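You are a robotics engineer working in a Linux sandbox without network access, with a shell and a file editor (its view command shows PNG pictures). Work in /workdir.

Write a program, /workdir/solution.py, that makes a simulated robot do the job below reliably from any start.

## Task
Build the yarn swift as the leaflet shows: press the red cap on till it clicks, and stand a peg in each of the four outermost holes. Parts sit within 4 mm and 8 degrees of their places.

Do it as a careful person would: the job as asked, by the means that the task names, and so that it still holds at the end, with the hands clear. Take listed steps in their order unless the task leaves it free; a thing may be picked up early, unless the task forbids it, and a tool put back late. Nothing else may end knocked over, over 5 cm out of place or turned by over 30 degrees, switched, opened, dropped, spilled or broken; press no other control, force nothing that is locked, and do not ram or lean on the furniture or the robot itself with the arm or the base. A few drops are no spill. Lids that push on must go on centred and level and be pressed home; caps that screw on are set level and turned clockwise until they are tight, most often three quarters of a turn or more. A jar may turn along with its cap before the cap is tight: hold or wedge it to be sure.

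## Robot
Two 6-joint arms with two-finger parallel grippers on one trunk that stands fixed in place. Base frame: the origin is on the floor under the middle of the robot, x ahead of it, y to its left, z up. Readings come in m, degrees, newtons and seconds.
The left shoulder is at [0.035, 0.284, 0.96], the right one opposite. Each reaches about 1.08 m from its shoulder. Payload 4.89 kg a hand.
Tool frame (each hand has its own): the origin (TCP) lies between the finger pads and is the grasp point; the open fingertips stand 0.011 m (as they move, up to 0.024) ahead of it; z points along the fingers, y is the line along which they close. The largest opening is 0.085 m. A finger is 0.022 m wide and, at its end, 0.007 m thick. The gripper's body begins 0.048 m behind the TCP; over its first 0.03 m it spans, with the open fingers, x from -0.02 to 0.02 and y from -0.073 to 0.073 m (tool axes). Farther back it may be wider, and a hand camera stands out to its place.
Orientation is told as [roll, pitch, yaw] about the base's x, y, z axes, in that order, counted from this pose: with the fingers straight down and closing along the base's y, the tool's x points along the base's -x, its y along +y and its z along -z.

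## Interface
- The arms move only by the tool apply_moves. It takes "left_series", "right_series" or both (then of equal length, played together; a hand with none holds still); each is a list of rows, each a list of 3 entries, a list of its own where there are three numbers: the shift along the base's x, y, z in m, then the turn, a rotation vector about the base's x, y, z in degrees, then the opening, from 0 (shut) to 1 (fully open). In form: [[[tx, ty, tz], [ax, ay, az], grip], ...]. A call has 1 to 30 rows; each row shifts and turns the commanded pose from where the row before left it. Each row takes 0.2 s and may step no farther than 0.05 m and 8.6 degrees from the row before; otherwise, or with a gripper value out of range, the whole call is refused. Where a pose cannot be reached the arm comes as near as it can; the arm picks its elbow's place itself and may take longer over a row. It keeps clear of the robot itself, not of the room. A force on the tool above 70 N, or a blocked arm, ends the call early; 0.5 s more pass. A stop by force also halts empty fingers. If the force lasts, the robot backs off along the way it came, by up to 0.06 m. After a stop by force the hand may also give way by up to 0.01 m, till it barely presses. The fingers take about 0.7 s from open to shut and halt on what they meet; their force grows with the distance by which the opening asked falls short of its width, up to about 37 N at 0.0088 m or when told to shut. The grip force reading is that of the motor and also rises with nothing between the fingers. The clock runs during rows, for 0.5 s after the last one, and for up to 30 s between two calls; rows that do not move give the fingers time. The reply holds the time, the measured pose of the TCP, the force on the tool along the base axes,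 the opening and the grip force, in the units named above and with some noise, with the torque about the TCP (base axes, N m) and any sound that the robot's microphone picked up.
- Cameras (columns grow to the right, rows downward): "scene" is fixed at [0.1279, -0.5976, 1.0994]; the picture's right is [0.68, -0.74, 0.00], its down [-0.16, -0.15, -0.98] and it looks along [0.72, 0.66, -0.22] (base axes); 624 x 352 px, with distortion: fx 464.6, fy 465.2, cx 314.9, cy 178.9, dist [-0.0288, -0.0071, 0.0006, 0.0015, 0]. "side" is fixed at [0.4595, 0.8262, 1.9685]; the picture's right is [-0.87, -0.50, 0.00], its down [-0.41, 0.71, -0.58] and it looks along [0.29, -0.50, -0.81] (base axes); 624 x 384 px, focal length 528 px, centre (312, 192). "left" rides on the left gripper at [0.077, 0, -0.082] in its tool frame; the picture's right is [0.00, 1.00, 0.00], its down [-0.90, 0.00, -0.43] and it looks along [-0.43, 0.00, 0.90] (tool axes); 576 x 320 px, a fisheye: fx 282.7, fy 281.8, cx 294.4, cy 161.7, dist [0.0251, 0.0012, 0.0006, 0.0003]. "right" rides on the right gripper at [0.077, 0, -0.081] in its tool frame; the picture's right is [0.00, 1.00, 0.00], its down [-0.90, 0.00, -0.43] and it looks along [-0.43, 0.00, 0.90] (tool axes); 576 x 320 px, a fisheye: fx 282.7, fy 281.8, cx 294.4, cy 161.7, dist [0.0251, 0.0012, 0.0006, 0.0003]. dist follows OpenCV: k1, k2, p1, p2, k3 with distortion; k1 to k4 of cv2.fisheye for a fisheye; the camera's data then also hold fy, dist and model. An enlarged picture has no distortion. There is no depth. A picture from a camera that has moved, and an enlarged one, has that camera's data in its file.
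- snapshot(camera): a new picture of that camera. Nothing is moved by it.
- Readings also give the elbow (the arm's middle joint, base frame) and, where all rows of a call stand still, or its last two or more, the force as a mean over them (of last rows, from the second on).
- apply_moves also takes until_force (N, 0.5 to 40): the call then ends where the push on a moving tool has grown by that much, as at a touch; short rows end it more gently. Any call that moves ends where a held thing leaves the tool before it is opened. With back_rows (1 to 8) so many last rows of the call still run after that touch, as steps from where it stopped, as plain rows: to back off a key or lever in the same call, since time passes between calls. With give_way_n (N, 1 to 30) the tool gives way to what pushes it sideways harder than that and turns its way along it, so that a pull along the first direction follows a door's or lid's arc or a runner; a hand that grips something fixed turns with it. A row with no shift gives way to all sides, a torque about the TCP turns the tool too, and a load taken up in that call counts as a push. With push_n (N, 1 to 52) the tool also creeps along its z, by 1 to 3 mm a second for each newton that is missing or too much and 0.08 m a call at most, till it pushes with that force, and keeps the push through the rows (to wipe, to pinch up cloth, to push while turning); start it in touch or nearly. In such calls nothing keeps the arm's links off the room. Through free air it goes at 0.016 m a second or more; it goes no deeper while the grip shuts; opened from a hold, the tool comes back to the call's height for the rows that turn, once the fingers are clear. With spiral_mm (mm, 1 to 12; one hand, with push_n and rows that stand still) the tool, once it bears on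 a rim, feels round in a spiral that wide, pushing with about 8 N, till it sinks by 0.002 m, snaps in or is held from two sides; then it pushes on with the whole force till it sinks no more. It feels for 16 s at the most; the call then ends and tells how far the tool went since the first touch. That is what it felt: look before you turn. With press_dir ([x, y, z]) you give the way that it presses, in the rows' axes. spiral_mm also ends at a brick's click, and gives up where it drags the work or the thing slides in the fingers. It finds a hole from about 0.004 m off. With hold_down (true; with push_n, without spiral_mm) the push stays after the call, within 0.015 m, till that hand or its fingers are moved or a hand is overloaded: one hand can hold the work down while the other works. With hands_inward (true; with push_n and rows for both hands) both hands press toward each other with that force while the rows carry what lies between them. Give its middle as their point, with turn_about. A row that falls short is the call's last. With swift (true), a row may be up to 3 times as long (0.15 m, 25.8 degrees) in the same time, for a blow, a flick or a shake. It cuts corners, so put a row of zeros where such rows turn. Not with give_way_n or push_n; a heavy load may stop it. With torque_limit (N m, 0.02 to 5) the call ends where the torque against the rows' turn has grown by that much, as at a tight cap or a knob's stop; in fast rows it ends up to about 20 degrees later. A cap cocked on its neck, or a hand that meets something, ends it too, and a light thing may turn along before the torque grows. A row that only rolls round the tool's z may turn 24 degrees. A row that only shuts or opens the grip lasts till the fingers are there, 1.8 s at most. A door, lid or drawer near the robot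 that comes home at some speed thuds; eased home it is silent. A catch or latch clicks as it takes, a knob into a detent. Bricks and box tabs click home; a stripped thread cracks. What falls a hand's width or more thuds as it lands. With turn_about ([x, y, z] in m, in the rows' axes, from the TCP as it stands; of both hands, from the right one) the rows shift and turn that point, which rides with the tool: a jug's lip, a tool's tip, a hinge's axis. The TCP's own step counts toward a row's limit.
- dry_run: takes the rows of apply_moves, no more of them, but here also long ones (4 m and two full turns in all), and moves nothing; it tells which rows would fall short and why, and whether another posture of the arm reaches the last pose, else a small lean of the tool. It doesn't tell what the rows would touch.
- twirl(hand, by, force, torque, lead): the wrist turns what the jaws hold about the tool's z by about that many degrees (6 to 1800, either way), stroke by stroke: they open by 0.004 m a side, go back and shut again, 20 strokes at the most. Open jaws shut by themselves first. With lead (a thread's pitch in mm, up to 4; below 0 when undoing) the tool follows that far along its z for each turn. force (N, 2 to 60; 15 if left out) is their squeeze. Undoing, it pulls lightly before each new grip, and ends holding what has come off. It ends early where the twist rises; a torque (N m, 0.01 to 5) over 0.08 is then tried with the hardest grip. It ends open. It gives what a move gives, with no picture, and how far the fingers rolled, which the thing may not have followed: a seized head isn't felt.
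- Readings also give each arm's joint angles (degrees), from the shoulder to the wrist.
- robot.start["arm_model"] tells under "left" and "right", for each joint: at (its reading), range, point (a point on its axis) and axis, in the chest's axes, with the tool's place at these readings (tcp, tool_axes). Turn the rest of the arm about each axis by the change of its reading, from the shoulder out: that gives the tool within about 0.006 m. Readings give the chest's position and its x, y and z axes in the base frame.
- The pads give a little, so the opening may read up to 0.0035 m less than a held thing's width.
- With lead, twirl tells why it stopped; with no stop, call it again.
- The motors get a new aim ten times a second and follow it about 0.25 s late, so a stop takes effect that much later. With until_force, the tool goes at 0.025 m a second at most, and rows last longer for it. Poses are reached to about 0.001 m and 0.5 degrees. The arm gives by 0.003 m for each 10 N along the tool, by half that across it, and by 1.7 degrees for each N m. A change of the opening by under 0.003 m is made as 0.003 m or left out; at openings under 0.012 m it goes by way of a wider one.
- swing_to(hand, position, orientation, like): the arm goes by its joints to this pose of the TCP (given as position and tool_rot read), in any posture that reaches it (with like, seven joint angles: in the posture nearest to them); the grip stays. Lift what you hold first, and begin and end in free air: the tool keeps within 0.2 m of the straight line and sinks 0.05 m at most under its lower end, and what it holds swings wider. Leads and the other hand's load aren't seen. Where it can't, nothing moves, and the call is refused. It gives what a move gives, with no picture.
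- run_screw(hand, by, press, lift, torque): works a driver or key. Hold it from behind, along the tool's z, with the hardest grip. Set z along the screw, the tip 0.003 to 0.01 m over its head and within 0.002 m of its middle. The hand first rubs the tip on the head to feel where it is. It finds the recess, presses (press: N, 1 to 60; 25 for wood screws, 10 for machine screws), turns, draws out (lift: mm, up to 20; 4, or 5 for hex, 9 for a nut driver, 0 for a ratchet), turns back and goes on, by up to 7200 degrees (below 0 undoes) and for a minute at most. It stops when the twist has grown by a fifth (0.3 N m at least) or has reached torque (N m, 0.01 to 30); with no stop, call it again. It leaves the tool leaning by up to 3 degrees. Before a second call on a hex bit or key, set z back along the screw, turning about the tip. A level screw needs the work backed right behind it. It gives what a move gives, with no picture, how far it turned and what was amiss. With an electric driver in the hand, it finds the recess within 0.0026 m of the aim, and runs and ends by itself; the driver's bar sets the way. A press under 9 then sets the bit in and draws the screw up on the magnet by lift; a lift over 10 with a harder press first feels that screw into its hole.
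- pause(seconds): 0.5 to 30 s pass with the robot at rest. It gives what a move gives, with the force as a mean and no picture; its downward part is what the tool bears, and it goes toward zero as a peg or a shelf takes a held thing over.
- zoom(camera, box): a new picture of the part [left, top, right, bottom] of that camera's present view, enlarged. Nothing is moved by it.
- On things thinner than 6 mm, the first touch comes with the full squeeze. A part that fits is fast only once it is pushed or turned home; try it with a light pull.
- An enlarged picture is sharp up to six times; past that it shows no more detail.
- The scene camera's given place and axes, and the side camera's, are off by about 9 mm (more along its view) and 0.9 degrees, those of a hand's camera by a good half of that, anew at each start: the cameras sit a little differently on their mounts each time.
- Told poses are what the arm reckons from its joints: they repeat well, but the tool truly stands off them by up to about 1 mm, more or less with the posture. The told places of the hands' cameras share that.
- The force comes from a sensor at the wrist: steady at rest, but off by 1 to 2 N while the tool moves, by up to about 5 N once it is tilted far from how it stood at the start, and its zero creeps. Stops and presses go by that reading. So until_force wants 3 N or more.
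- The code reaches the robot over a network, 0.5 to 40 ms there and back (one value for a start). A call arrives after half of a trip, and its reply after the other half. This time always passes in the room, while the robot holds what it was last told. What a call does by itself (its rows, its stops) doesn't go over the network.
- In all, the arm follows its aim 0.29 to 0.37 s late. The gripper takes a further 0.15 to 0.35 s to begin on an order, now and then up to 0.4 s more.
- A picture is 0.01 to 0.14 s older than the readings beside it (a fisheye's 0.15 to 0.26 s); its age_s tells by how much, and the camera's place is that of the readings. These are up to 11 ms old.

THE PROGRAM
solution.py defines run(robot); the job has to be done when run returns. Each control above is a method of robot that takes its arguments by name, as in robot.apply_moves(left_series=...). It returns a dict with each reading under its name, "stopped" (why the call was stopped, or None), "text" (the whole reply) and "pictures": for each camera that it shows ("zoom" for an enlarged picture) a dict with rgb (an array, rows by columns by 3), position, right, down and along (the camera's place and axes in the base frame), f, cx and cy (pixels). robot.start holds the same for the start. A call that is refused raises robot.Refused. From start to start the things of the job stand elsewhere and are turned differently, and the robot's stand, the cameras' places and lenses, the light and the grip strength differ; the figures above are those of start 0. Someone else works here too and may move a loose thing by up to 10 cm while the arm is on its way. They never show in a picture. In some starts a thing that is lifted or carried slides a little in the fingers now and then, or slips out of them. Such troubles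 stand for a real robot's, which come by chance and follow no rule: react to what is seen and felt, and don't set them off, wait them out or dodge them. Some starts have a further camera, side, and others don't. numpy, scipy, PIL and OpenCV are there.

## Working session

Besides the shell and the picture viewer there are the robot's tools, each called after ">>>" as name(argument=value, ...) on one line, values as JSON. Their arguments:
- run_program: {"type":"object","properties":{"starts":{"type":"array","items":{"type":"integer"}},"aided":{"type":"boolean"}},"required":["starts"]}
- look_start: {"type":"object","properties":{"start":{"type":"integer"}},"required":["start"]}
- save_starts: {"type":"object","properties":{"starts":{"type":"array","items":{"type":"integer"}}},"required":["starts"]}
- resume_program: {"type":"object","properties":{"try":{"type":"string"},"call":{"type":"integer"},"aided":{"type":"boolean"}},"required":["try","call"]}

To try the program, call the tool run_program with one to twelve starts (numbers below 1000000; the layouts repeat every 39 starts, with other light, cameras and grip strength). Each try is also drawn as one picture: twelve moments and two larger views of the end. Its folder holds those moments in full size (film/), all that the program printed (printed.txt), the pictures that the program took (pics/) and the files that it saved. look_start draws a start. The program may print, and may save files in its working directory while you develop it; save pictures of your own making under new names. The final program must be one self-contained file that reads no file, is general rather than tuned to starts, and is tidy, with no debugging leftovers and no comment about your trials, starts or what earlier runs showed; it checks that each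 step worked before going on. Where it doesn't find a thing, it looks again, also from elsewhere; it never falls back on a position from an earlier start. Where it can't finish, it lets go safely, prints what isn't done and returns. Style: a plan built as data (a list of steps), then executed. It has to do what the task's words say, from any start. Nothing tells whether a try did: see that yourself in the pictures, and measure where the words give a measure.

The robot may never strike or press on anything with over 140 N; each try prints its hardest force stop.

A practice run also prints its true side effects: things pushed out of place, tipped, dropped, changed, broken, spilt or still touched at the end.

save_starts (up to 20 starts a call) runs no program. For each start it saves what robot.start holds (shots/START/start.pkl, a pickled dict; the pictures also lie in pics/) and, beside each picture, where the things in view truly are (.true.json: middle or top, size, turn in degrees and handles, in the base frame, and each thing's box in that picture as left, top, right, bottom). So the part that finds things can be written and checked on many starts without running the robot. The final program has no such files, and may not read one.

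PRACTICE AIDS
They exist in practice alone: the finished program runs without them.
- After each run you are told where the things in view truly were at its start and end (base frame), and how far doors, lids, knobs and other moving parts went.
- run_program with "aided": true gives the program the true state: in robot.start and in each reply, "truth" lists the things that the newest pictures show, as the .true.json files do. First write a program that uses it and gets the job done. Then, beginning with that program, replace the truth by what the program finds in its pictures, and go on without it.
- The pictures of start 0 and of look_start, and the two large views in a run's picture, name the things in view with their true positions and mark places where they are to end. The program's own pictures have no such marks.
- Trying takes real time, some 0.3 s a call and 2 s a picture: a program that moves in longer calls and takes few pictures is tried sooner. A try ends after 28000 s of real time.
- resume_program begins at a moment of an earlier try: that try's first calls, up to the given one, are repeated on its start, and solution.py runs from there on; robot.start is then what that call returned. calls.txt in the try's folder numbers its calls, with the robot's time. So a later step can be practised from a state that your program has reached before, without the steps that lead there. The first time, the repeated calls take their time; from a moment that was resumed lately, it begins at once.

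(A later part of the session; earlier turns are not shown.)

>>> run_program(starts=[0,1,2,5], aided=true)

```text
start 0: the program ran to its end; ended at 419 s after 192 calls; force stops 0; side effects: none; picture: runs/008_start0/film.png
truly, at the start (base frame, m): cross foot middle [0.875, 0.335, 0.763], turned 0.0 degrees; swift hub middle [0.932, -0.288, 0.764], turned 162.0 degrees; brass collar middle [0.711, -0.158, 0.757], turned -136.0 degrees; swift arm middle [0.9, 0.413, 0.768], turned 0.0 degrees; swift arm middle [0.9, 0.477, 0.768], turned 0.0 degrees; yarn peg middle [0.875, -0.13, 0.803], turned -90.0 degrees; yarn peg middle [0.875, -0.18, 0.803], turned -90.0 degrees; yarn peg middle [0.875, -0.23, 0.803], turned -90.0 degrees; yarn peg middle [0.875, -0.28, 0.803], turned -90.0 degrees; spindle cap middle [0.909, -0.067, 0.76], turned 50.0 degrees
truly, at the end (base frame, m): cross foot middle [0.885, 0.094, 0.763], turned 45.0 degrees; swift hub middle [0.885, 0.094, 0.792], turned 102.0 degrees; brass collar middle [0.711, -0.158, 0.757], turned -136.0 degrees; swift arm middle [0.885, 0.094, 0.816], turned -45.0 degrees; swift arm middle [0.896, 0.479, 0.768], turned -1.0 degrees; yarn peg middle [0.875, -0.13, 0.803], turned -90.0 degrees; yarn peg middle [0.875, -0.18, 0.803], turned -90.0 degrees; yarn peg middle [0.875, -0.23, 0.803], turned -90.0 degrees; yarn peg middle [0.875, -0.28, 0.803], turned -90.0 degrees; spindle cap middle [0.909, -0.067, 0.76], turned 50.0 degrees
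slot the second arm into it: there is no free way for the hand
slot the second arm into it: there is no free way for the hand
slot the second arm into it: there is no free way for the hand
Not done: slot the second arm into it; slide the collar on; press the cap on till it clicks; stand the first peg; stand the second peg; stand the third peg; stand the fourth peg

start 1: the program ran to its end; ended at 396 s after 197 calls; force stops 0; side effects: none; picture: runs/008_start1/film.png
truly, at the start (base frame, m): cross foot middle [0.772, 0.224, 0.763], turned 166.0 degrees; swift hub middle [0.635, -0.164, 0.761], turned -131.0 degrees; brass collar middle [0.765, -0.166, 0.757], turned -74.0 degrees; swift arm middle [0.85, 0.363, 0.768], turned 0.0 degrees; swift arm middle [0.85, 0.427, 0.768], turned 0.0 degrees; yarn peg middle [0.825, -0.18, 0.803], turned -90.0 degrees; yarn peg middle [0.825, -0.23, 0.803], turned -90.0 degrees; yarn peg middle [0.825, -0.28, 0.803], turned -90.0 degrees; yarn peg middle [0.825, -0.33, 0.803], turned -90.0 degrees; spindle cap middle [0.874, -0.342, 0.76], turned -138.0 degrees; spindle foot middle [0.835, 0.045, 0.802], turned -45.0 degrees; yarn swift project board middle [0.84, 0.045, 0.753], turned -90.0 degrees
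truly, at the end (base frame, m): cross foot middle [0.877, 0.089, 0.831], turned -135.0 degrees; swift hub middle [0.635, -0.164, 0.761], turned -131.0 degrees; brass collar middle [0.765, -0.166, 0.757], turned -74.0 degrees; swift arm middle [0.85, 0.363, 0.768], turned 0.0 degrees; swift arm middle [0.85, 0.427, 0.768], turned 0.0 degrees; yarn peg middle [0.825, -0.18, 0.803], turned -90.0 degrees; yarn peg middle [0.825, -0.23, 0.803], turned -90.0 degrees; yarn peg middle [0.825, -0.28, 0.803], turned -90.0 degrees; yarn peg middle [0.825, -0.33, 0.803], turned -90.0 degrees; spindle cap middle [0.874, -0.342, 0.76], turned -138.0 degrees
slot the cross foot into the spindle foot: the cross foot is not to be made out in the fingers
slot the cross foot into the spindle foot: the cross foot is not to be found
slot the cross foot into the spindle foot: the cross foot is not where it was
Not done: slot the cross foot into the spindle foot; slide the hub on; lay the first arm on, notch up; slot the second arm into it; slide the collar on; press the cap on till it clicks; stand the first peg; stand the second peg; stand the third peg; stand the fourth peg

start 2: the program ran to its end; ended at 440 s after 223 calls; force stops 0; side effects: none; picture: runs/008_start2/film.png
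truly, at the start (base frame, m): cross foot middle [0.83, 0.298, 0.763], turned 27.0 degrees; swift hub middle [0.66, -0.005, 0.764], turned 170.0 degrees; brass collar middle [0.917, -0.103, 0.757], turned -5.0 degrees; swift arm middle [0.85, 0.413, 0.768], turned 0.0 degrees; swift arm middle [0.85, 0.477, 0.768], turned 0.0 degrees; yarn peg middle [0.825, -0.13, 0.803], turned -90.0 degrees; yarn peg middle [0.825, -0.18, 0.803], turned -90.0 degrees; yarn peg middle [0.825, -0.23, 0.803], turned -90.0 degrees; yarn peg middle [0.825, -0.28, 0.803], turned -90.0 degrees; spindle cap middle [0.784, -0.405, 0.753], turned 137.0 degrees; spindle foot middle [0.835, 0.095, 0.802], turned -45.0 degrees; yarn swift project board middle [0.84, 0.095, 0.753], turned -90.0 degrees
truly, at the end (base frame, m): cross foot middle [0.836, 0.095, 0.763], turned 45.0 degrees; swift hub middle [0.836, 0.095, 0.792], turned -176.0 degrees; brass collar middle [0.917, -0.103, 0.757], turned -5.0 degrees; swift arm middle [0.835, 0.095, 0.816], turned -45.0 degrees; swift arm middle [0.847, 0.476, 0.768], turned 0.0 degrees; yarn peg middle [0.825, -0.13, 0.803], turned -90.0 degrees; yarn peg middle [0.825, -0.18, 0.803], turned -90.0 degrees; yarn peg middle [0.825, -0.23, 0.803], turned -90.0 degrees; yarn peg middle [0.825, -0.28, 0.803], turned -90.0 degrees; spindle cap middle [0.784, -0.405, 0.753], turned 137.0 degrees
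slot the cross foot into the spindle foot: the cross foot is not where it was
slot the second arm into it: there is no free way for the hand
slot the second arm into it: there is no free way for the hand
slot the second arm into it: there is no free way for the hand
Not done: slot the second arm into it; slide the collar on; press the cap on till it clicks; stand the first peg; stand the second peg; stand the third peg; stand the fourth peg

start 5: the program ran to its end; ended at 404 s after 202 calls; force stops 0; side effects: none; picture: runs/008_start5/film.png
truly, at the start (base frame, m): cross foot middle [0.778, 0.228, 0.763], turned 0.0 degrees; swift hub middle [0.661, -0.098, 0.764], turned -148.0 degrees; brass collar middle [0.906, -0.323, 0.757], turned 123.0 degrees; swift arm middle [0.85, 0.363, 0.768], turned 0.0 degrees; swift arm middle [0.85, 0.427, 0.768], turned 0.0 degrees; yarn peg middle [0.825, -0.18, 0.803], turned -90.0 degrees; yarn peg middle [0.825, -0.23, 0.803], turned -90.0 degrees; yarn peg middle [0.825, -0.28, 0.803], turned -90.0 degrees; yarn peg middle [0.825, -0.33, 0.803], turned -90.0 degrees; spindle cap middle [0.773, -0.257, 0.76], turned 38.0 degrees; spindle foot middle [0.835, 0.045, 0.802], turned -45.0 degrees; yarn swift project board middle [0.84, 0.045, 0.753], turned -90.0 degrees
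truly, at the end (base frame, m): cross foot middle [0.834, 0.045, 0.763], turned 45.0 degrees; swift hub middle [0.835, 0.045, 0.792], turned -133.0 degrees; brass collar middle [0.906, -0.323, 0.757], turned 123.0 degrees; swift arm middle [0.835, 0.045, 0.816], turned -45.0 degrees; swift arm middle [0.847, 0.426, 0.768], turned 0.0 degrees; yarn peg middle [0.825, -0.18, 0.803], turned -90.0 degrees; yarn peg middle [0.825, -0.23, 0.803], turned -90.0 degrees; yarn peg middle [0.825, -0.28, 0.803], turned -90.0 degrees; yarn peg middle [0.825, -0.33, 0.803], turned -90.0 degrees; spindle cap middle [0.773, -0.257, 0.76], turned 38.0 degrees
slot the second arm into it: there is no free way for the hand
slot the second arm into it: there is no free way for the hand
slot the second arm into it: there is no free way for the hand
Not done: slot the second arm into it; slide the collar on; press the cap on till it clicks; stand the first peg; stand the second peg; stand the third peg; stand the fourth peg
```

```bash
cd /workdir && cut -c1-230 runs/008_start0/debug.txt | grep -v 'sup 0.[0-3].*|' | head -150
```

```text
[  29.0 #17]    fit0 SPINDLE_FOOT [17] sup 0.91 [883.68  86.34 764.18] yaw -45.3 tilt 0.6 d [ 1.   -2.8   0.18] [-0.18 -0.57  0.67] | spindle foot err [-1.32 -8.66  1.18] yaw -45.0 tilt 0 0.3s
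[  41.0 #23]    fit1 SPINDLE_FOOT [17] sup 0.91 [883.66  86.32 764.19] yaw -45.3 tilt 0.6 d [-0.02 -0.02  0.01] [-0.01  0.01  0.  ] | spindle foot err [-1.34 -8.68  1.19] yaw -45.0 tilt 0 0.3s
[  41.0 #23]    fit2 SPINDLE_FOOT [19] sup 0.86 [877.75  92.24 764.51] yaw -45.4 tilt 0.4 d [-5.93  5.9   0.33] [ 0.25  0.47 -0.04] | spindle foot err [-7.25 -2.76  1.51] yaw -45.0 tilt 0 0.2s
[  41.0 #23]    fit3 SPINDLE_FOOT [21] sup 0.88 [889.05  86.85 765.64] yaw -45.2 tilt 0.7 d [5.37 0.51 1.46] [ 0.   -0.23  0.15] | spindle foot err [ 4.05 -8.15  2.64] yaw -45.0 tilt 0 0.2s
[  41.0 #23]    fit4 SPINDLE_FOOT [23] sup 0.89 [880.16  89.84 766.69] yaw -45.2 tilt 0.4 d [-3.52  3.5   2.51] [ 0.19 -0.02  0.16] | spindle foot err [-4.84 -5.16  3.69] yaw -45.0 tilt 0 0.2s
[  41.0 #23] CAL 0.88 [885.9   93.87 763.42] yaw -45.0 tilt 0.5 [2.61 0.22 6.41] [-0.42  0.32 -0.06]
[  64.7 #32]    fit5 SPINDLE_FOOT [26] sup 0.86 [879.6   99.72 769.82] yaw -45.3 tilt 0.3 d [-6.3   5.85  6.4 ] [ 0.4   0.61 -0.29] | spindle foot err [-5.4   4.72  6.82] yaw -45.0 tilt 0 0.3s
[  64.7 #32]    fit6 SPINDLE_FOOT [28] sup 0.91 [878.68  92.66 769.51] yaw -45.3 tilt 0.3 d [-7.22 -1.21  6.09] [ 0.28  0.55 -0.31] | spindle foot err [-6.32 -2.34  6.51] yaw -45.0 tilt 0 0.3s
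[  64.7 #32]    fit7 SPINDLE_FOOT [30] sup 0.89 [886.3  102.62 770.19] yaw -45.3 tilt 0.4 d [0.39 8.75 6.77] [ 0.76  0.27 -0.24] | spindle foot err [1.3  7.62 7.19] yaw -45.0 tilt 0 0.4s
[  64.7 #32]    fit8 SPINDLE_FOOT [32] sup 0.96 [882.73  92.43 771.58] yaw -45.3 tilt 0.3 d [-3.17 -1.44  8.16] [ 0.41  0.01 -0.28] | spindle foot err [-2.27 -2.57  8.58] yaw -45.0 tilt 0 0.2s
[  64.7 #32] CAL 0.90 [885.31  95.14 763.9 ] yaw -45.7 tilt 0.2 [ 1.39 -2.63  9.61] [-0.54 -0.22  0.29]
[  64.7 #32] FIND cross foot
[  76.2 #36]    fit9 CROSS_FOOT [34, 36] sup 0.75 [875.29 335.04 764.07] yaw -0.6 tilt 0.7 d [-3.71 -0.09  0.18] [0.65 0.15 1.44] | cross foot err [0.29 0.04 1.07] yaw 0.0 tilt 0 0.3s
[  76.2 #36] FIND lower arm
[  83.9 #40]    fit10 LOWER_ARM [38, 40] sup 0.87 [900.35 477.14 768.65] yaw -0.6 tilt 0.1 d [-8.58 -2.16  9.75] [0.08 0.01 1.36] | swift arm err [0.35 0.14 0.65] yaw 0.0 tilt 180 0.5s
[  83.9 #40]    fit11 UPPER_ARM [38, 40] sup 0.98 [900.32 477.14 768.63] yaw -0.6 tilt 0.1 d [-8.61 -2.16  9.73] [0.09 0.01 1.36] | swift arm err [0.32 0.14 0.63] yaw 0.0 tilt 180 0.5s
[  90.6 #44]    fit12 LOWER_ARM [42, 44] sup 0.98 [900.46 413.04 768.26] yaw -0.6 tilt 0.1 d [-8.54 -0.26  9.37] [ 0.11 -0.01  1.41] | swift arm err [0.46 0.04 0.26] yaw 0.0 tilt 0 0.5s
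[  90.6 #44] FIND peg 1
[ 102.0 #49]    fit13 PEG [47, 49] sup 0.81 [ 875.53 -281.27  803.39] yaw 0.0 tilt 0.5 d [-3.47  1.73  1.49] [-0.5  -0.06  0.  ] | yarn peg err [ 0.53 -1.27  0.39] yaw -90.0 tilt 0 0.3s
[ 102.0 #49] FIND peg 2
[ 107.7 #53]    fit14 PEG [51, 53] sup 0.82 [ 875.65 -231.15  803.26] yaw 0.0 tilt 0.5 d [-0.35  0.85  1.36] [-0.46 -0.1   0.  ] | yarn peg err [ 0.65 -1.15  0.26] yaw -90.0 tilt 0 0.4s
[ 107.7 #53] FIND peg 3
[ 113.3 #57]    fit15 PEG [55, 57] sup 0.87 [ 875.66 -181.49  803.43] yaw 0.0 tilt 0.4 d [-3.34 -0.49  1.53] [-0.42 -0.    0.  ] | yarn peg err [ 0.66 -1.49  0.43] yaw -90.0 tilt 0 0.4s
[ 113.3 #57] FIND peg 4
[ 119.1 #61]    fit16 PEG [59, 61] sup 0.83 [ 875.6  -131.18  803.44] yaw 0.0 tilt 0.4 d [2.6  1.82 1.54] [-0.43 -0.07  0.  ] | yarn peg err [ 0.6  -1.18  0.44] yaw -90.0 tilt 0 0.4s
[ 119.1 #61] FIND hub
[ 125.5 #65]    fit17 HUB [63, 65] sup 0.91 [ 932.29 -289.4   764.89] yaw -0.0 tilt 0.5 d [-15.71   2.6   -0.  ] [-0.53  0.12  0.  ] | swift hub err [ 0.29 -1.4   0.89] yaw 162.0 tilt 0 0.4s
[ 125.5 #65] FIND collar
[ 135.5 #69]    fit22 COLLAR [67, 69] sup 0.56 [ 712.21 -158.85  757.37] yaw -0.0 tilt 0.4 d [ 4.21  1.15 -0.52] [-0.01 -0.37 -0.  ] | brass collar err [ 1.21 -0.85  0.37] yaw -136.0 tilt 0 0.5s
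[ 135.5 #69] FIND cap
[ 144.0 #73]    fit27 CAP [71, 73] sup 0.63 [909.31 -67.84 761.33] yaw 0.0 tilt 0.7 d [ 6.31  2.16 -0.07] [-0.59 -0.41 -0.  ] | spindle cap err [ 0.31 -0.84  1.33] yaw 50.0 tilt 0 0.3s
[ 144.0 #73]    fit28 CAP [71, 73] sup 0.50 [909.34 -67.89 757.32] yaw 0.0 tilt 179.2 d [ 6.34 -2.11  4.07] [-0.61  0.45  0.  ] | spindle cap err [ 0.34 -0.89 -2.68] yaw 50.0 tilt 0 0.3s
[ 144.0 #73]    fit30 CAP [71, 73] sup 0.41 [909.07 -68.18 761.92] yaw -136.0 tilt 95.2 d [ 0.98 -3.    5.58] [1.91 5.19 0.  ] | spindle cap err [ 0.07 -1.18  1.92] yaw 50.0 tilt 0 0.3s
[ 144.0 #73]    fit32 CAP [71, 73] sup 0.46 [908.68 -67.46 757.48] yaw 135.3 tilt 79.4 d [ 5.42 -5.81 -2.22] [ -0.52 -10.57   0.  ] | spindle cap err [-0.32 -0.46 -2.52] yaw 50.0 tilt 0 0.3s
[ 144.0 #73]    fit34 CAP [71, 73] sup 0.53 [907.91 -69.31 759.95] yaw -135.5 tilt 76.6 d [ 2.94  2.98 -3.96] [  0.97 -13.41  -0.  ] | spindle cap err [-1.09 -2.31 -0.05] yaw 50.0 tilt 0 0.5s
[ 144.0 #73] TRANSFER cross foot left cost 4.9 pick [827.13 335.31 782.39] y-1 l10 place [850.83  61.45 782.09] y44 l10 real 176
[ 159.4 #78]    fit37 SPINDLE_FOOT [76, 78] sup 0.86 [885.23  95.16 763.13] yaw -45.7 tilt 0.1 d [-0.07 -0.05 -0.77] [ 0.11  0.21 -0.01] | spindle foot err [0.23 0.16 0.13] yaw -45.0 tilt 0 0.5s
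[ 159.4 #78] PICK 
[ 161.2 #79]    move left 1 {} [737.3  41.7 888.9] F [-0.6, -2.2, -0.9] T [0.27, -0.14, 0.15] w 0.0584 None []
[ 164.1 #81]    fit38 CROSS_FOOT [81] sup 0.99 [875.06 335.82 763.47] yaw -0.6 tilt 0.6 d [-0.24  0.77 -0.61] [-0.08 -0.23 -0.04] | cross foot err [0.06 0.82 0.47] yaw 0.0 tilt 0 0.3s
[ 167.4 #82]    move left 12 {'until_force': 6} [827.2 335.9 781.6] F [-0.5, 0.6, -0.4] T [-0.08, -0.09, 0.0] w 0.0584 None []
[ 169.4 #83]    move left 1 {} [827.2 335.9 781.6] F [-1.2, 0.4, -0.2] T [-0.09, -0.16, 0.0] w 0.044 None []
[ 171.0 #84] PLACE 
[ 175.3 #86]    fit39 CROSS_FOOT [86] sup 0.97 [884.88  94.66 883.95] yaw 43.7 tilt 0.1 d [0.8  0.78 0.09] [0.11 0.13 0.39] | cross foot err [-0.12  0.66 -0.05] yaw 44.0 tilt 0 0.2s
[ 175.3 #86]    fit40 CROSS_FOOT [86] sup 0.97 [884.89  94.64 883.94] yaw 43.7 tilt 0.3 d [0.81 0.76 0.1 ] [0.29 0.13 0.36] | cross foot err [-0.11  0.64 -0.06] yaw 44.0 tilt 0 0.2s
[ 175.3 #86]    fit41 SPINDLE_FOOT [86] sup 0.55 [885.1   95.49 763.19] yaw -45.6 tilt 0.1 d [-0.33  0.14  0.07] [-0.    0.    0.06] | spindle foot err [0.1  0.49 0.19] yaw -45.0 tilt 0 0.3s
[ 175.3 #86] LOWER [851.96  61.48 781.52] y45 l10
[ 177.6 #87]    move left 4 {'until_force': 4} [851.9  61.7 891.6] F [-0.9, -0.7, -1.5] T [0.04, -0.06, 0.02] w 0.044 None []
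[ 184.3 #88]    move left 30 {'until_force': 4} [852.1  61.7 794.3] F [-0.6, 0.4, 0.8] T [-0.08, -0.07, 0.01] w 0.044 stopped in row 30 (left hand): the force on the tool changed by as much as was asked; the commanded pose now lie
[ 184.3 #88]   -> lower False
[ 195.0 #93]    fit42 SPINDLE_FOOT [91, 93] sup 0.57 [884.84  94.52 763.84] yaw -45.8 tilt 0.1 d [ 0.51 -0.87  0.65] [-0.04  0.02 -0.2 ] | spindle foot err [-0.16 -0.48  0.84] yaw -45.0 tilt 0 0.6s
[ 201.7 #95]    fit43 CROSS_FOOT [95] sup 0.98 [885.74  94.99 884.81] yaw 43.8 tilt 0.5 d [-0.5  -0.2   0.81] [0.01 0.23 0.04] | cross foot err [-0.26  0.99 -0.19] yaw 44.0 tilt 1 0.2s
[ 201.7 #95]    fit44 CROSS_FOOT [95] sup 0.98 [885.89  95.1  884.77] yaw 43.8 tilt 0.7 d [-0.68 -0.23  0.88] [0.16 0.26 0.01] | cross foot err [-0.11  1.1  -0.23] yaw 44.0 tilt 1 0.2s
[ 201.7 #95]    fit45 SPINDLE_FOOT [95] sup 0.41 [885.16  94.84 763.83] yaw -45.6 tilt 0.1 d [-0.    0.45 -0.  ] [-0.   -0.02  0.23] | spindle foot err [ 0.16 -0.16  0.83] yaw -45.0 tilt 0 0.3s
[ 201.7 #95] LOWER [850.95  60.25 782.68] y45 l10
[ 203.8 #96]    move left 4 {'until_force': 4} [851.2  60.1 892.1] F [0.5, -0.5, -2.0] T [0.02, 0.12, 0.04] w 0.044 None []
[ 206.7 #97]    move left 30 {'until_force': 4} [851.5  60.6 870.4] F [0.0, 0.0, -2.5] T [-0.04, 0.02, -0.01] w 0.044 stopped in row 12 (left hand): the force on the tool changed by as much as was asked; the commanded pose now lie
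[ 206.7 #97]   -> lower False
[ 216.1 #102]    fit46 SPINDLE_FOOT [100, 102] sup 0.57 [885.03  94.4  763.84] yaw -45.9 tilt 0.1 d [0.22 0.06 0.01] [-0.04  0.04 -0.07] | spindle foot err [ 0.03 -0.6   0.84] yaw -45.0 tilt 0 0.5s
[ 222.7 #104]    fit47 CROSS_FOOT [104] sup 0.98 [884.42  95.01 885.23] yaw 44.1 tilt 0.3 d [-0.4  -0.01 -0.03] [0.03 0.05 0.04] | cross foot err [0.42 1.01 0.23] yaw 45.0 tilt 1 0.2s
[ 222.7 #104]    fit48 CROSS_FOOT [104] sup 0.98 [884.49  95.05 885.22] yaw 44.1 tilt 0.5 d [-0.47 -0.03 -0.01] [0.19 0.06 0.01] | cross foot err [0.49 1.05 0.22] yaw 45.0 tilt 1 0.2s
[ 222.7 #104]    fit49 SPINDLE_FOOT [104] sup 0.42 [885.42  94.78 763.88] yaw -45.6 tilt 0.1 d [-0.    0.54  0.03] [-0.   -0.02  0.27] | spindle foot err [ 0.42 -0.22  0.88] yaw -45.0 tilt 0 0.2s
[ 222.7 #104] LOWER [850.85  59.86 782.54] y45 l10
[ 224.8 #105]    move left 4 {'until_force': 4} [851.2  59.4 891.9] F [-0.2, -0.2, -1.5] T [-0.04, 0.04, 0.0] w 0.044 None []
[ 231.4 #106]    move left 30 {'until_force': 4} [851.1  60.4 792.4] F [0.3, -0.6, -2.2] T [0.03, 0.09, 0.04] w 0.044 None []
[ 233.5 #107]    move left 7 {'until_force': 4} [851.5  60.5 781.9] F [-0.4, 0.1, -2.0] T [-0.07, -0.02, 0.01] w 0.044 None []
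[ 233.5 #107]   -> lower True
[ 234.8 #108]    move left 1 {} [851.5  60.5 782. ] F [-0.5, -0.5, 0.0] T [0.06, -0.08, 0.02] w 0.0584 None []
[ 237.0 #109] CHECK_SEAT [885.03  94.4  763.84] yaw 44.1 tilt 0.0
[ 237.0 #110]    fit50 CROSS_FOOT [110] sup 0.90 [884.94  94.49 763.15] yaw 44.0 tilt 0.3 d [-0.91  0.04 -0.06] [-0.01 -0.13 -0.04] | cross foot err [-0.06  0.49  0.15] yaw 45.0 tilt 0 0.2s
[ 237.0 #110]   -> check_seat True
[ 237.0 #110]   -> transfer True
[ 237.0 #110] TRANSFER hub right cost 5.4 pick [ 932.33 -299.26  786.57] y90 l24 place [876.28  89.46 814.42] y29 l25 real 305
[ 251.3 #115]    fit51 SPINDLE_FOOT [113, 115] sup 0.86 [885.41  93.14 763.6 ] yaw -45.1 tilt 0.2 d [ 1.17 -0.61 -0.25] [-0.02 -0.36  0.79] | spindle foot err [ 0.41 -0.86  0.6 ] yaw -45.0 tilt 0 0.6s
[ 251.3 #115] PICK 
[ 253.4 #116]    move right 1 {} [736.8 149.4 889.6] F [1.3, 1.0, -1.7] T [-0.18, -0.05, -0.14] w 0.0624 None []
[ 259.2 #118]    fit52 HUB [118] sup 0.96 [ 932.75 -288.59  764.55] yaw 0.0 tilt 0.4 d [ 0.46  0.82 -0.34] [ 0.41 -0.55 -0.  ] | swift hub err [ 0.75 -0.59  0.55] yaw 162.0 tilt 0 0.2s
[ 262.5 #119]    move right 12 {'until_force': 6} [ 932.2 -298.3  786.6] F [0.5, 1.4, 1.2] T [-0.3, 0.11, 0.02] w 0.062 None []
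[ 264.6 #120]    move right 1 {} [ 932.2 -298.3  786.7] F [0.8, 1.1, 1.7] T [-0.29, 0.15, 0.04] w 0.0468 None []
[ 266.3 #121] PLACE 
[ 271.4 #123]    fit53 HUB [123] sup 0.82 [885.77  92.22 885.96] yaw -60.1 tilt 0.1 d [-0.03 -1.01  0.31] [ 0.12 -0.01 -0.05] | swift hub err [-0.23 -0.78  0.96] yaw 102.0 tilt 0 0.2s
[ 271.4 #123]    fit54 HUB [123] sup 0.82 [885.77  92.21 885.96] yaw -60.1 tilt 0.2 d [-0.03 -1.03  0.31] [ 0.17 -0.01 -0.05] | swift hub err [-0.23 -0.79  0.96] yaw 102.0 tilt 0 0.1s
[ 271.4 #123]    fit55 SPINDLE_FOOT [123] sup 0.86 [885.71  92.93 763.61] yaw -45.1 tilt 0.2 d [0.36 0.07 0.01] [-0.   -0.    0.02] | spindle foot err [ 0.71 -1.07  0.61] yaw -45.0 tilt 0 0.1s
[ 271.4 #123] LOWER [876.29  88.76 814.45] y30 l25
[ 273.3 #124]    move right 4 {'until_force': 4} [876.8  89.2 896.6] F [1.1, 1.7, -0.3] T [-0.25, 0.15, -0.06] w 0.0468 None []
[ 279.9 #125]    move right 30 {'until_force': 4} [876.1  88.8 816.8] F [0.9, 2.1, -0.7] T [-0.28, 0.12, -0.08] w 0.0468 None []
[ 281.4 #126]    move right 3 {'until_force': 4} [876.2  88.9 814.8] F [0.8, 2.6, 0.7] T [-0.36, 0.08, -0.1] w 0.0468 stopped in row 3 (right hand): the force on the tool changed by as much as was asked; the commanded pose now lie
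[ 281.4 #126]   -> lower True
[ 282.6 #127]    move right 1 {} [876.2  88.9 814.7] F [0.8, 2.2, 0.1] T [-0.32, 0.1, -0.08] w 0.062 None []
[ 284.9 #128] CHECK_SEAT [885.63  93.02 792.61] yaw -45.1 tilt 0.0
[ 284.9 #129]    fit56 HUB [129] sup 0.95 [885.69  92.57 792.64] yaw -60.0 tilt 0.5 d [ 0.55 -0.16 -0.32] [ 0.04 -0.34 -0.  ] | swift hub err [ 0.69 -1.43  0.64] yaw 102.0 tilt 0 0.4s
[ 284.9 #129]   -> check_seat True
[ 284.9 #129]   -> transfer True
[ 284.9 #129] TRANSFER lower arm left cost 4.7 pick [855.46 413.47 786.46] y-1 l0 place [853.78 124.96 834.8 ] y-45 l-0 real 363
[ 297.9 #134]    fit57 SPINDLE_FOOT [132, 134] sup 0.74 [885.48  94.41 763.54] yaw -45.9 tilt 0.1 d [-1.21  0.89 -0.06] [ 0.06  0.21 -0.85] | spindle foot err [0.48 0.41 0.54] yaw -45.0 tilt 0 0.6s
[ 297.9 #134] PICK 
[ 299.6 #135]    move left 1 {} [728.2  93.4 887.9] F [1.1, -1.4, -0.6] T [0.15, 0.08, 0.13] w 0.0444 None []
[ 302.6 #137]    fit58 LOWER_ARM [137] sup 0.99 [900.17 413.59 768.41] yaw -0.7 tilt 0.2 d [-0.3   0.54  0.15] [-0.03 -0.16 -0.06] | swift arm err [0.17 0.59 0.41] yaw 0.0 tilt 0 0.2s
[ 305.8 #138]    move left 11 {'until_force': 6} [855.6 413.8 787.1] F [0.5, 0.0, 0.4] T [0.01, 0.07, 0.02] w 0.0444 None []
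[ 307.2 #139]    move left 1 {} [855.6 413.8 787.2] F [0.6, 0.2, -0.1] T [-0.03, -0.08, 0.01] w 0.03 None []
[ 308.9 #140] PLACE 
[ 312.9 #142]    fit59 LOWER_ARM [142] sup 0.94 [885.35  95.75 878.71] yaw -46.3 tilt 0.1 d [0.89 1.16 0.69] [0.07 0.09 0.42] | swift arm err [0.35 0.75 0.71] yaw -46.0 tilt 0 0.2s
[ 312.9 #142]    fit60 LOWER_ARM [142] sup 0.94 [885.34  95.75 878.69] yaw -46.3 tilt 0.2 d [0.9  1.14 0.71] [0.25 0.12 0.42] | swift arm err [0.34 0.75 0.69] yaw -46.0 tilt 0 0.2s
[ 312.9 #142] LOWER [853.65 125.07 835.35] y-46 l0
[ 315.0 #143]    move left 4 {'until_force': 4} [854.5 124.9 887.6] F [0.4, 0.6, -1.5] T [-0.05, 0.08, 0.02] w 0.03 None []
[ 321.1 #144]    move left 27 {'until_force': 4} [853.6 125.6 835.1] F [-0.6, 1.1, 2.5] T [-0.15, -0.05, 0.02] w 0.03 None []
[ 321.1 #144]   -> lower True
[ 322.3 #145]    move left 1 {} [853.5 125.3 833.1] F [-0.4, 0.1, 0.4] T [0.0, -0.07, 0.02] w 0.0444 None []
[ 324.4 #146] CHECK_SEAT [885.43  94.41 816.54] yaw -45.9 tilt 0.0
[ 324.4 #147]    fit62 LOWER_ARM [147] sup 0.97 [885.57  94.65 816.06] yaw -45.9 tilt 0.3 d [ 0.27 -0.19 -0.39] [-0.02 -0.04 -0.04] | swift arm err [0.57 0.65 0.06] yaw -45.0 tilt 0 0.3s
[ 324.4 #147]   -> check_seat True
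[ 324.4 #147]   -> transfer True
[ 324.4 #147] TRANSFER upper arm left cost 4.8 pick [855.33 477.62 786.83] y-1 l-0 place [853.14  63.06 834.74] y44 l-0 real 415
[ 332.4 #151]    fit63 SPINDLE_FOOT [149, 151] sup 0.79 [885.65  94.81 762.84] yaw -45.9 tilt 0.2 d [-0.17  0.4  -0.69] [0.06 0.16 0.03] | spindle foot err [ 0.65  0.81 -0.16] yaw -45.0 tilt 0 0.4s
[ 332.4 #151]    fit64 LOWER_ARM [149, 151] sup 0.82 [885.69  94.61 815.95] yaw -45.6 tilt 0.4 d [ 0.14 -0.29  0.58] [0.11 0.32 0.19] | swift arm err [ 0.69  0.61 -0.05] yaw -45.0 tilt 0 0.6s
[ 332.4 #151] PICK 
[ 336.5 #153]    fit65 UPPER_ARM [153] sup 1.00 [900.   477.83 768.41] yaw -0.6 tilt 0.2 d [-0.33  0.69 -0.23] [ 0.01 -0.14 -0.  ] | swift arm err [-0.    0.83  0.41] yaw 0.0 tilt 180 0.2s
[ 339.8 #154]    move left 12 {'until_force': 6} [855.4 477.8 787.3] F [0.5, 0.2, -0.1] T [-0.02, 0.07, 0.02] w 0.044 None []
[ 341.2 #155]    move left 1 {} [855.4 477.8 787.4] F [-0.4, 0.0, 1.6] T [-0.07, -0.12, -0.02] w 0.03 None []
[ 342.9 #156] PLACE 
[ 342.9 #156]   !! place there is no free way for the hand
[ 342.9 #156]   !! transfer there is no free way for the hand
[ 342.9 #156] RECOVER 
[ 345.0 #157]    move left 1 {} [854.8 477.6 837.1] F [0.8, 0.7, 0.0] T [-0.08, 0.11, 0.01] w 0.044 None []
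[ 347.8 #159]    move right 1 {} [ 500.1 -499.7 1080.5] F [0.5, -0.2, -0.3] T [0.0, 0.09, 0.0] w 0.076 None []
[ 347.8 #159] FIND upper arm
[ 353.4 #163]    fit66 UPPER_ARM [161, 163] sup 0.98 [898.67 477.23 769.03] yaw -0.6 tilt 0.1 d [-10.27  -2.13  10.14] [ 0.06 -0.02  1.36] | swift arm err [0.67 0.23 1.03] yaw 0.0 tilt 180 0.4s
[ 353.4 #163] TRANSFER upper arm left cost 4.7 pick [853.66 477.72 787.22] y-1 l0 place [853.49  63.2  834.04] y44 l-0 real 458
[ 364.7 #167]    fit67 SPINDLE_FOOT [165, 167] sup 0.85 [885.    94.36 763.39] yaw -46.2 tilt 0.1 d [-0.12 -0.78  0.54] [-0.02 -0.11 -0.27] | spindle foot err [0.   0.36 0.39] yaw -45.0 tilt 0 0.4s
[ 364.7 #167]    fit68 LOWER_ARM [165, 167] sup 0.87 [884.46  93.66 816.61] yaw -46.5 tilt 0.1 d [ 0.05 -0.79  0.12] [-0.12 -0.13 -0.63] | swift arm err [-0.54 -0.34  0.61] yaw -45.0 tilt 0 0.4s
[ 364.7 #167] PICK 
[ 369.7 #169]    fit69 UPPER_ARM [169] sup 1.00 [898.5  478.13 768.59] yaw -0.6 tilt 0.1 d [-0.18  0.9  -0.44] [ 0.   -0.1   0.03] | swift arm err [0.5  1.13 0.59] yaw 0.0 tilt 180 0.2s
[ 373.0 #170]    move left 12 {'until_force': 6} [853.5 478.4 786.5] F [0.7, -0.1, -0.1] T [0.02, 0.12, 0.02] w 0.044 None []
[ 374.5 #171]    move left 1 {} [853.5 478.3 786.8] F [-0.3, -0.1, 0.7] T [-0.01, -0.11, 0.0] w 0.03 None []
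[ 376.1 #172] PLACE 
[ 376.1 #172]   !! place there is no free way for the hand
[ 376.1 #172]   !! transfer there is no free way for the hand
[ 376.1 #172] RECOVER 
[ 378.2 #173]    move left 1 {} [853.7 478.3 836.9] F [0.7, 0.9, -1.2] T [-0.12, 0.08, 0.0] w 0.044 None []
[ 380.9 #175]    move right 1 {} [ 500.2 -500.  1080.5] F [1.1, 0.1, -0.2] T [-0.02, 0.17, 0.03] w 0.0848 None []
[ 380.9 #175] FIND upper arm
[ 386.7 #179]    fit70 UPPER_ARM [177, 179] sup 0.99 [897.71 478.09 768.84] yaw -1.2 tilt 0.1 d [-11.25  -1.3    9.95] [ 0.07 -0.03  0.77] | swift arm err [-0.29  0.09  0.84] yaw -1.0 tilt 180 0.4s
[ 386.7 #179] TRANSFER upper arm left cost 4.7 pick [852.71 479.04 787.02] y-1 l0 place [852.29  63.34 834.59] y43 l-0 real 502
[ 398.0 #183]    fit71 SPINDLE_FOOT [181, 183] sup 0.83 [885.03  94.36 763.46] yaw -46.2 tilt 0.1 d [0.02 0.02 0.08] [-0.01 -0.01 -0.03] | spindle foot err [0.03 0.36 0.46] yaw -45.0 tilt 0 0.7s
[ 398.0 #183]    fit72 LOWER_ARM [181, 183] sup 0.86 [884.43  93.7  816.63] yaw -46.6 tilt 0.0 d [-0.06 -0.01 -0.06] [-0.1   0.01 -0.04] | swift arm err [-0.57 -0.3   0.63] yaw -45.0 tilt 0 0.6s
[ 398.0 #183] PICK 
[ 403.6 #185]    fit73 UPPER_ARM [185] sup 1.00 [897.7  478.92 768.51] yaw -1.2 tilt 0.2 d [-0.03  0.82 -0.34] [ 0.01 -0.1   0.02] | swift arm err [-0.3   0.92  0.51] yaw -1.0 tilt 180 0.2s
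[ 406.9 #186]    move left 12 {'until_force': 6} [853.7 480.2 787.2] F [0.6, 0.7, 0.1] T [-0.09, 0.08, 0.02] w 0.044 None []
[ 408.8 #187]    move left 1 {} [853.2 479.2 787.2] F [-0.5, 0.7, -0.2] T [-0.11, -0.09, 0.01] w 0.03 None []
[ 410.4 #188] PLACE 
```

```bash
cd /workdir && for s in 1 2; do echo == $s; grep CAL runs/008_start$s/debug.txt; sed -n '/TRANSFER/,$p' runs/008_start$s/debug.txt | cut -c1-215 | head -24; done; echo == 5;  grep -E 'CAL|lower|stopped' runs/008_start5/debug.txt runs/008_start2/debug.txt -h| cut -c1-150; ls runs/008_start1/pics | sed -n '1,200p' | grep png | tail -22 | tr '\n' ' '
```

```text
== 1
[  40.4 #22] CAL 0.82 [835.1   45.13 762.09] yaw -45.2 tilt 0.3 [4.82 0.84 7.75] [0.03 0.13 0.  ]
[  64.9 #31] CAL 0.91 [835.09  44.09 762.81] yaw -45.0 tilt 0.2 [-4.76  1.34  4.49] [-0.17 -0.36 -0.01]
[ 161.7 #78] TRANSFER cross foot left cost 4.3 pick [725.86 234.39 776.85] y-14 l10 place [801.47  10.52 777.07] y45 l10 real 204
[ 176.3 #83]    fit39 SPINDLE_FOOT [81, 83] sup 0.87 [835.12  44.18 762.93] yaw -45.0 tilt 0.2 d [-0.03  0.08  0.12] [-0.03  0.    0.02] | spindle foot err [ 0.12 -0.82 -0.07] yaw -45.0 tilt 0 0.4s
[ 176.3 #83] PICK 
[ 178.2 #84]    move left 1 {} [687.4  -9.4 887.7] F [0.3, 1.0, -0.2] T [-0.13, 0.01, -0.11] w 0.0583 None []
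[ 180.7 #86]    fit40 CROSS_FOOT [86] sup 0.53 [777.53 227.26 762.59] yaw -13.8 tilt 0.6 d [ 4.36  5.2  -0.11] [-0.03  0.01 -0.02] | cross foot err [-60.47  14.26  -0.41] yaw 166.0 tilt 0 0.2s
[ 184.1 #87]    move left 12 {'until_force': 6} [731.2 238.5 777.4] F [-0.2, 0.2, 0.5] T [-0.02, -0.03, -0.01] w 0.0583 None []
[ 186.1 #88]    move left 1 {} [731.1 238.6 777.5] F [-0.9, -0.1, 0.2] T [-0.01, -0.13, -0.01] w 0.044 None []
[ 187.8 #89] PLACE 
[ 191.8 #91]    fit41 CROSS_FOOT [91] sup 0.41 [835.27  44.68 884.28] yaw 45.2 tilt 0.7 d [ 0.15 -0.21  0.6 ] [-0.02 -0.35 -0.09] | cross foot err [-43.73 -45.32  -0.72] yaw -135.0 tilt 1 0.2s
[ 191.8 #91]    fit42 CROSS_FOOT [91] sup 0.40 [834.77  44.19 884.17] yaw 45.2 tilt 0.7 d [ 0.85 -0.21  0.57] [-0.06 -0.41 -0.1 ] | cross foot err [-44.23 -45.81  -0.83] yaw -135.0 tilt 1 0.2s
[ 191.8 #91]   !! place the cross foot is not to be made out in the fingers
[ 191.8 #91]   !! transfer the cross foot is not to be made out in the fingers
[ 191.8 #91] RECOVER 
[ 193.6 #92]    move left 1 {} [801.6  11.1 898.7] F [-0.2, 0.3, 0.1] T [-0.03, -0.02, -0.03] w 0.0583 None []
[ 195.1 #93] FIND cross foot
[ 202.5 #97]    fit43 CROSS_FOOT [95, 97] sup 0.01 [772.4  223.07 764.21] yaw -14.2 tilt 0.4 d [-1.33 -1.29  1.39] [-0.03 -0.36 -0.19] | swift arm err [ -77.6  -139.93   -3.79] yaw 0.0 tilt 0 0.5s
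[ 210.6 #101]    fit44 CROSS_FOOT [99, 101] sup 0.26 [563.18 457.43 759.79] yaw -90.0 tilt 0.1 d [15.57  5.18 -3.03] [ 0.08  0.09 -0.05] | swift arm err [-286.82   30.43   -8.21] yaw 0.0 tilt 180 0.5s
[ 222.8 #106]    fit45 CROSS_FOOT [104, 106] sup 0.31 [545.01 -45.87 743.82] yaw -90.0 tilt 0.5 d [-18.13 -12.99 -18.99] [-0.52  0.13 -0.01] | swift hub err [-89.99 118.13 -17.18] yaw -131.0 tilt 15 0.5s
[ 236.8 #111]    fit46 CROSS_FOOT [109, 111] sup 0.38 [552.75  53.04 760.77] yaw -90.0 tilt 0.1 d [-3.04 -5.25 -2.05] [-0.01  0.13  0.02] | swift hub err [-82.25 217.04  -0.23] yaw -131.0 tilt 15 0.3s
[ 236.8 #111] SURVEY 
[ 238.7 #112]    move left 1 {} [530.5   3.  956.4] F [0.3, 0.4, -0.2] T [-0.07, 0.05, -0.02] w 0.0853 None []
[ 267.0 #130]    fit47 CROSS_FOOT [128, 130] sup 0.24 [563.09 469.1  761.97] yaw -90.1 tilt 0.2 d [ 3.9   5.09 -0.84] [-0.07  0.22 -0.05] | swift arm err [-286.91   42.1    -6.03] yaw 0.0 tilt 180 0.4s
[ 272.3 #134]    fit48 CROSS_FOOT [132, 134] sup 0.45 [562.22 385.73 764.27] yaw -90.1 tilt 2.8 d [15.27  4.22  1.46] [-2.78  0.15 -0.07] | swift arm err [-287.78   22.73   -3.73] yaw 0.0 tilt 0 0.4s
[ 283.4 #139]    fit49 CROSS_FOOT [137, 139] sup 0.34 [545.06 -41.27 743.8 ] yaw -90.0 tilt 0.3 d [-22.73 -12.94 -19.01] [-0.26  0.17  0.03] | swift hub err [-89.94 122.73 -17.2 ] yaw -131.0 tilt 15 0.5s
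== 2
[  39.4 #23] CAL 0.84 [834.32  94.87 761.53] yaw -45.1 tilt 0.1 [ 0.36 -4.46  1.52] [-0.14 -0.23 -0.  ]
[  62.3 #32] CAL 0.88 [835.92  94.45 763.42] yaw -45.0 tilt 0.1 [-1.6   0.12 -3.05] [0.06 0.77 0.12]
[ 140.6 #73] TRANSFER cross foot left cost 4.6 pick [788.4  275.24 775.93] y27 l10 place [802.3   60.87 777.68] y45 l10 real 180
[ 155.6 #78]    fit37 SPINDLE_FOOT [76, 78] sup 0.88 [836.04  94.57 763.7 ] yaw -45.0 tilt 0.1 d [-0.01  0.17  0.27] [-0.    0.01  0.04] | spindle foot err [ 1.04 -0.43  0.7 ] yaw -45.0 tilt 0 0.6s
[ 155.6 #78] PICK 
[ 157.7 #79]    move left 1 {} [687.3  40.5 887.5] F [-0.4, 0.7, 0.4] T [-0.1, 0.05, -0.09] w 0.0583 None []
[ 160.3 #81]    fit38 CROSS_FOOT [81] sup 0.07 [828.66 301.19 761.76] yaw 27.1 tilt 0.3 d [0.11 4.92 0.02] [-0.02 -0.04  0.15] | cross foot err [-78.34   5.19  -1.24] yaw 26.0 tilt 0 0.2s
[ 160.3 #81]   !! pick the cross foot is not where it was
[ 160.3 #81]   !! transfer the cross foot is not where it was
[ 160.3 #81] RECOVER 
[ 161.9 #82]    move left 1 {} [788.6 275.3 825.4] F [-0.6, 0.1, 0.1] T [-0.03, -0.06, -0.02] w 0.0725 None []
[ 163.2 #83] FIND cross foot
[ 169.2 #87]    fit39 CROSS_FOOT [85, 87] sup 0.24 [831.32 303.79 763.45] yaw 26.1 tilt 0.2 d [-0.31  5.48  0.03] [-0.02 -0.22  0.05] | cross foot err [-80.68   8.79   0.45] yaw 26.0 tilt 0 0.5s
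[ 179.0 #91]    fit40 CROSS_FOOT [89, 91] sup 0.34 [555.45 476.28 753.21] yaw -90.0 tilt 0.6 d [ 17.72  -2.55 -10.21] [-0.57 -0.22 -0.02] | swift arm err [-294.55   -0.72  -14.79] yaw 0.0 tilt 180 0.3s
[ 187.3 #95]    fit41 CROSS_FOOT [93, 95] sup 0.37 [555.61 410.96 753.5 ] yaw -90.1 tilt 0.5 d [11.04 -2.39 -9.92] [-0.27 -0.43 -0.1 ] | swift arm err [-294.39   -2.04  -14.5 ] yaw 0.0 tilt 0 0.4s
[ 196.0 #99]    fit42 CROSS_FOOT [97, 99] sup 0.35 [554.53 281.76 757.34] yaw -90.0 tilt 0.6 d [ 5.24 -3.47 -6.08] [-0.23  0.51  0.  ] | swift hub err [-105.47  286.76   -6.66] yaw 170.0 tilt 0 0.5s
[ 196.0 #99] SURVEY 
[ 197.8 #100]    move left 1 {} [530.4 239.9 956.2] F [-0.6, 0.5, -0.8] T [-0.07, -0.07, 0.0] w 0.0852 None []
[ 226.6 #118]    fit43 CROSS_FOOT [116, 118] sup 0.82 [913.09 294.82 763.69] yaw 26.0 tilt 0.2 d [-4.93  1.09  0.27] [ 0.2  -0.11 -0.03] | cross foot err [ 1.09 -0.18  0.69] yaw 26.0 tilt 0 0.5s
[ 226.6 #118] TRANSFER cross foot left cost 4.2 pick [870.37 273.96 777.86] y26 l10 place [802.44  60.98 777.96] y45 l10 real 285
[ 233.7 #122]    fit44 SPINDLE_FOOT [120, 122] sup 0.81 [836.15  94.22 763.11] yaw -45.1 tilt 0.1 d [ 0.33 -0.17 -0.59] [-0.02  0.05 -0.09] | spindle foot err [ 1.15 -0.78  0.11] yaw -45.0 tilt 0 0.4s
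[ 233.7 #122] PICK 
[ 235.5 #123]    move left 1 {} [789.6 175.6 940.5] F [-1.3, -0.9, -0.9] T [0.11, -0.2, 0.04] w 0.0583 None []
[ 239.6 #125]    fit45 CROSS_FOOT [125] sup 1.00 [913.18 294.77 763.43] yaw 26.0 tilt 0.2 d [ 0.06 -0.09 -0.26] [-0.02  0.03  0.01] | cross foot err [ 1.18 -0.23  0.43] yaw 26.0 tilt 0 0.2s
[ 243.0 #126]    move left 12 {'until_force': 6} [870.6 273.5 778.4] F [-0.9, 0.3, -0.1] T [-0.05, -0.13, 0.0] w 0.0583 None []
[ 245.0 #127]    move left 1 {} [870.5 273.6 778.4] F [-0.4, 0.4, -0.4] T [0.06, -0.35, 0.02] w 0.0439 None []
== 5
[  38.4 #22] CAL 0.86 [834.84  46.01 763.74] yaw -45.1 tilt 0.1 [0.98 4.17 8.71] [-0.28  0.07  0.13]
[  60.4 #31] CAL 0.86 [834.58  45.33 762.38] yaw -44.8 tilt 0.1 [ 3.24  4.72 -0.37] [-0.15 -0.18 -0.22]
[  69.4 #35] FIND lower arm
[ 179.0 #91]    move left 30 {'until_force': 4} [800.9  11.  789.5] F [-0.2, 0.7, 0.4] T [-0.12, 0.04, 0.0] w 0.044 stopped in row 30 (left hand): the
[ 179.0 #91]   -> lower False
[ 207.2 #101]   -> lower True
[ 242.3 #119]    move left 3 {'until_force': 4} [831.5  46.1 806.1] F [-0.5, 0.6, 0.8] T [-0.1, -0.04, 0.01] w 0.048 stopped in row 3 (left hand): the
[ 242.3 #119]   -> lower True
[ 245.9 #122] TRANSFER lower arm left cost 4.7 pick [804.05 363.07 785.69] y0 l-0 place [802.19  76.45 833.36] y-45 l-0 real 323
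[ 270.8 #136]    move left 27 {'until_force': 4} [802.3  76.9 879.3] F [-0.2, 0.8, -1.8] T [-0.06, 0.05, 0.01] w 0.0299 stopped in row 7 (left hand): 
[ 270.8 #136]   -> lower False
[ 285.8 #145]    move left 27 {'until_force': 4} [802.5  77.5 880. ] F [0.1, 0.8, -1.7] T [-0.08, 0.06, 0.02] w 0.0299 stopped in row 7 (left hand): t
[ 285.8 #145]   -> lower False
[ 304.5 #154]   -> lower True
[ 404.3 #202] END lower arm True [834.19  45.22 815.8 ] yaw -45.3 tilt 0.1
[  39.4 #23] CAL 0.84 [834.32  94.87 761.53] yaw -45.1 tilt 0.1 [ 0.36 -4.46  1.52] [-0.14 -0.23 -0.  ]
[  62.3 #32] CAL 0.88 [835.92  94.45 763.42] yaw -45.0 tilt 0.1 [-1.6   0.12 -3.05] [0.06 0.77 0.12]
[  71.3 #36] FIND lower arm
[ 258.2 #132]    move left 30 {'until_force': 4} [802.6  61.4 804.2] F [-0.9, 0.3, -1.5] T [-0.11, -0.06, -0.02] w 0.0439 stopped in row 24 (left hand
[ 258.2 #132]   -> lower False
[ 280.6 #142]   -> lower True
[ 317.0 #160]    move left 3 {'until_force': 4} [834.3  95.6 806.8] F [-1.9, 0.5, 0.7] T [-0.04, -0.17, 0.01] w 0.0473 stopped in row 3 (left hand): t
[ 317.0 #160]   -> lower True
[ 320.6 #163] TRANSFER lower arm left cost 4.5 pick [805.66 412.62 786.78] y-0 l1 place [804.54 126.37 834.49] y-45 l-0 real 410
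[ 351.1 #177]   -> lower True
[ 439.5 #223] END lower arm True [835.88  94.13 816.77] yaw -45.2 tilt 0.2
175_zoom.png 178_zoom.png 181_zoom.png 183_zoom.png 185_zoom.png 188_zoom.png 191_zoom.png 194_zoom.png 196_zoom.png 198_left.png 201_left.png 203_left.png 206_right.png 208_right.png 210_right.png 214_zoom.png 216_zoom.png 218_zoom.png 220_zoom.png 223_zoom.png 226_zoom.png 229_zoom.png 
```

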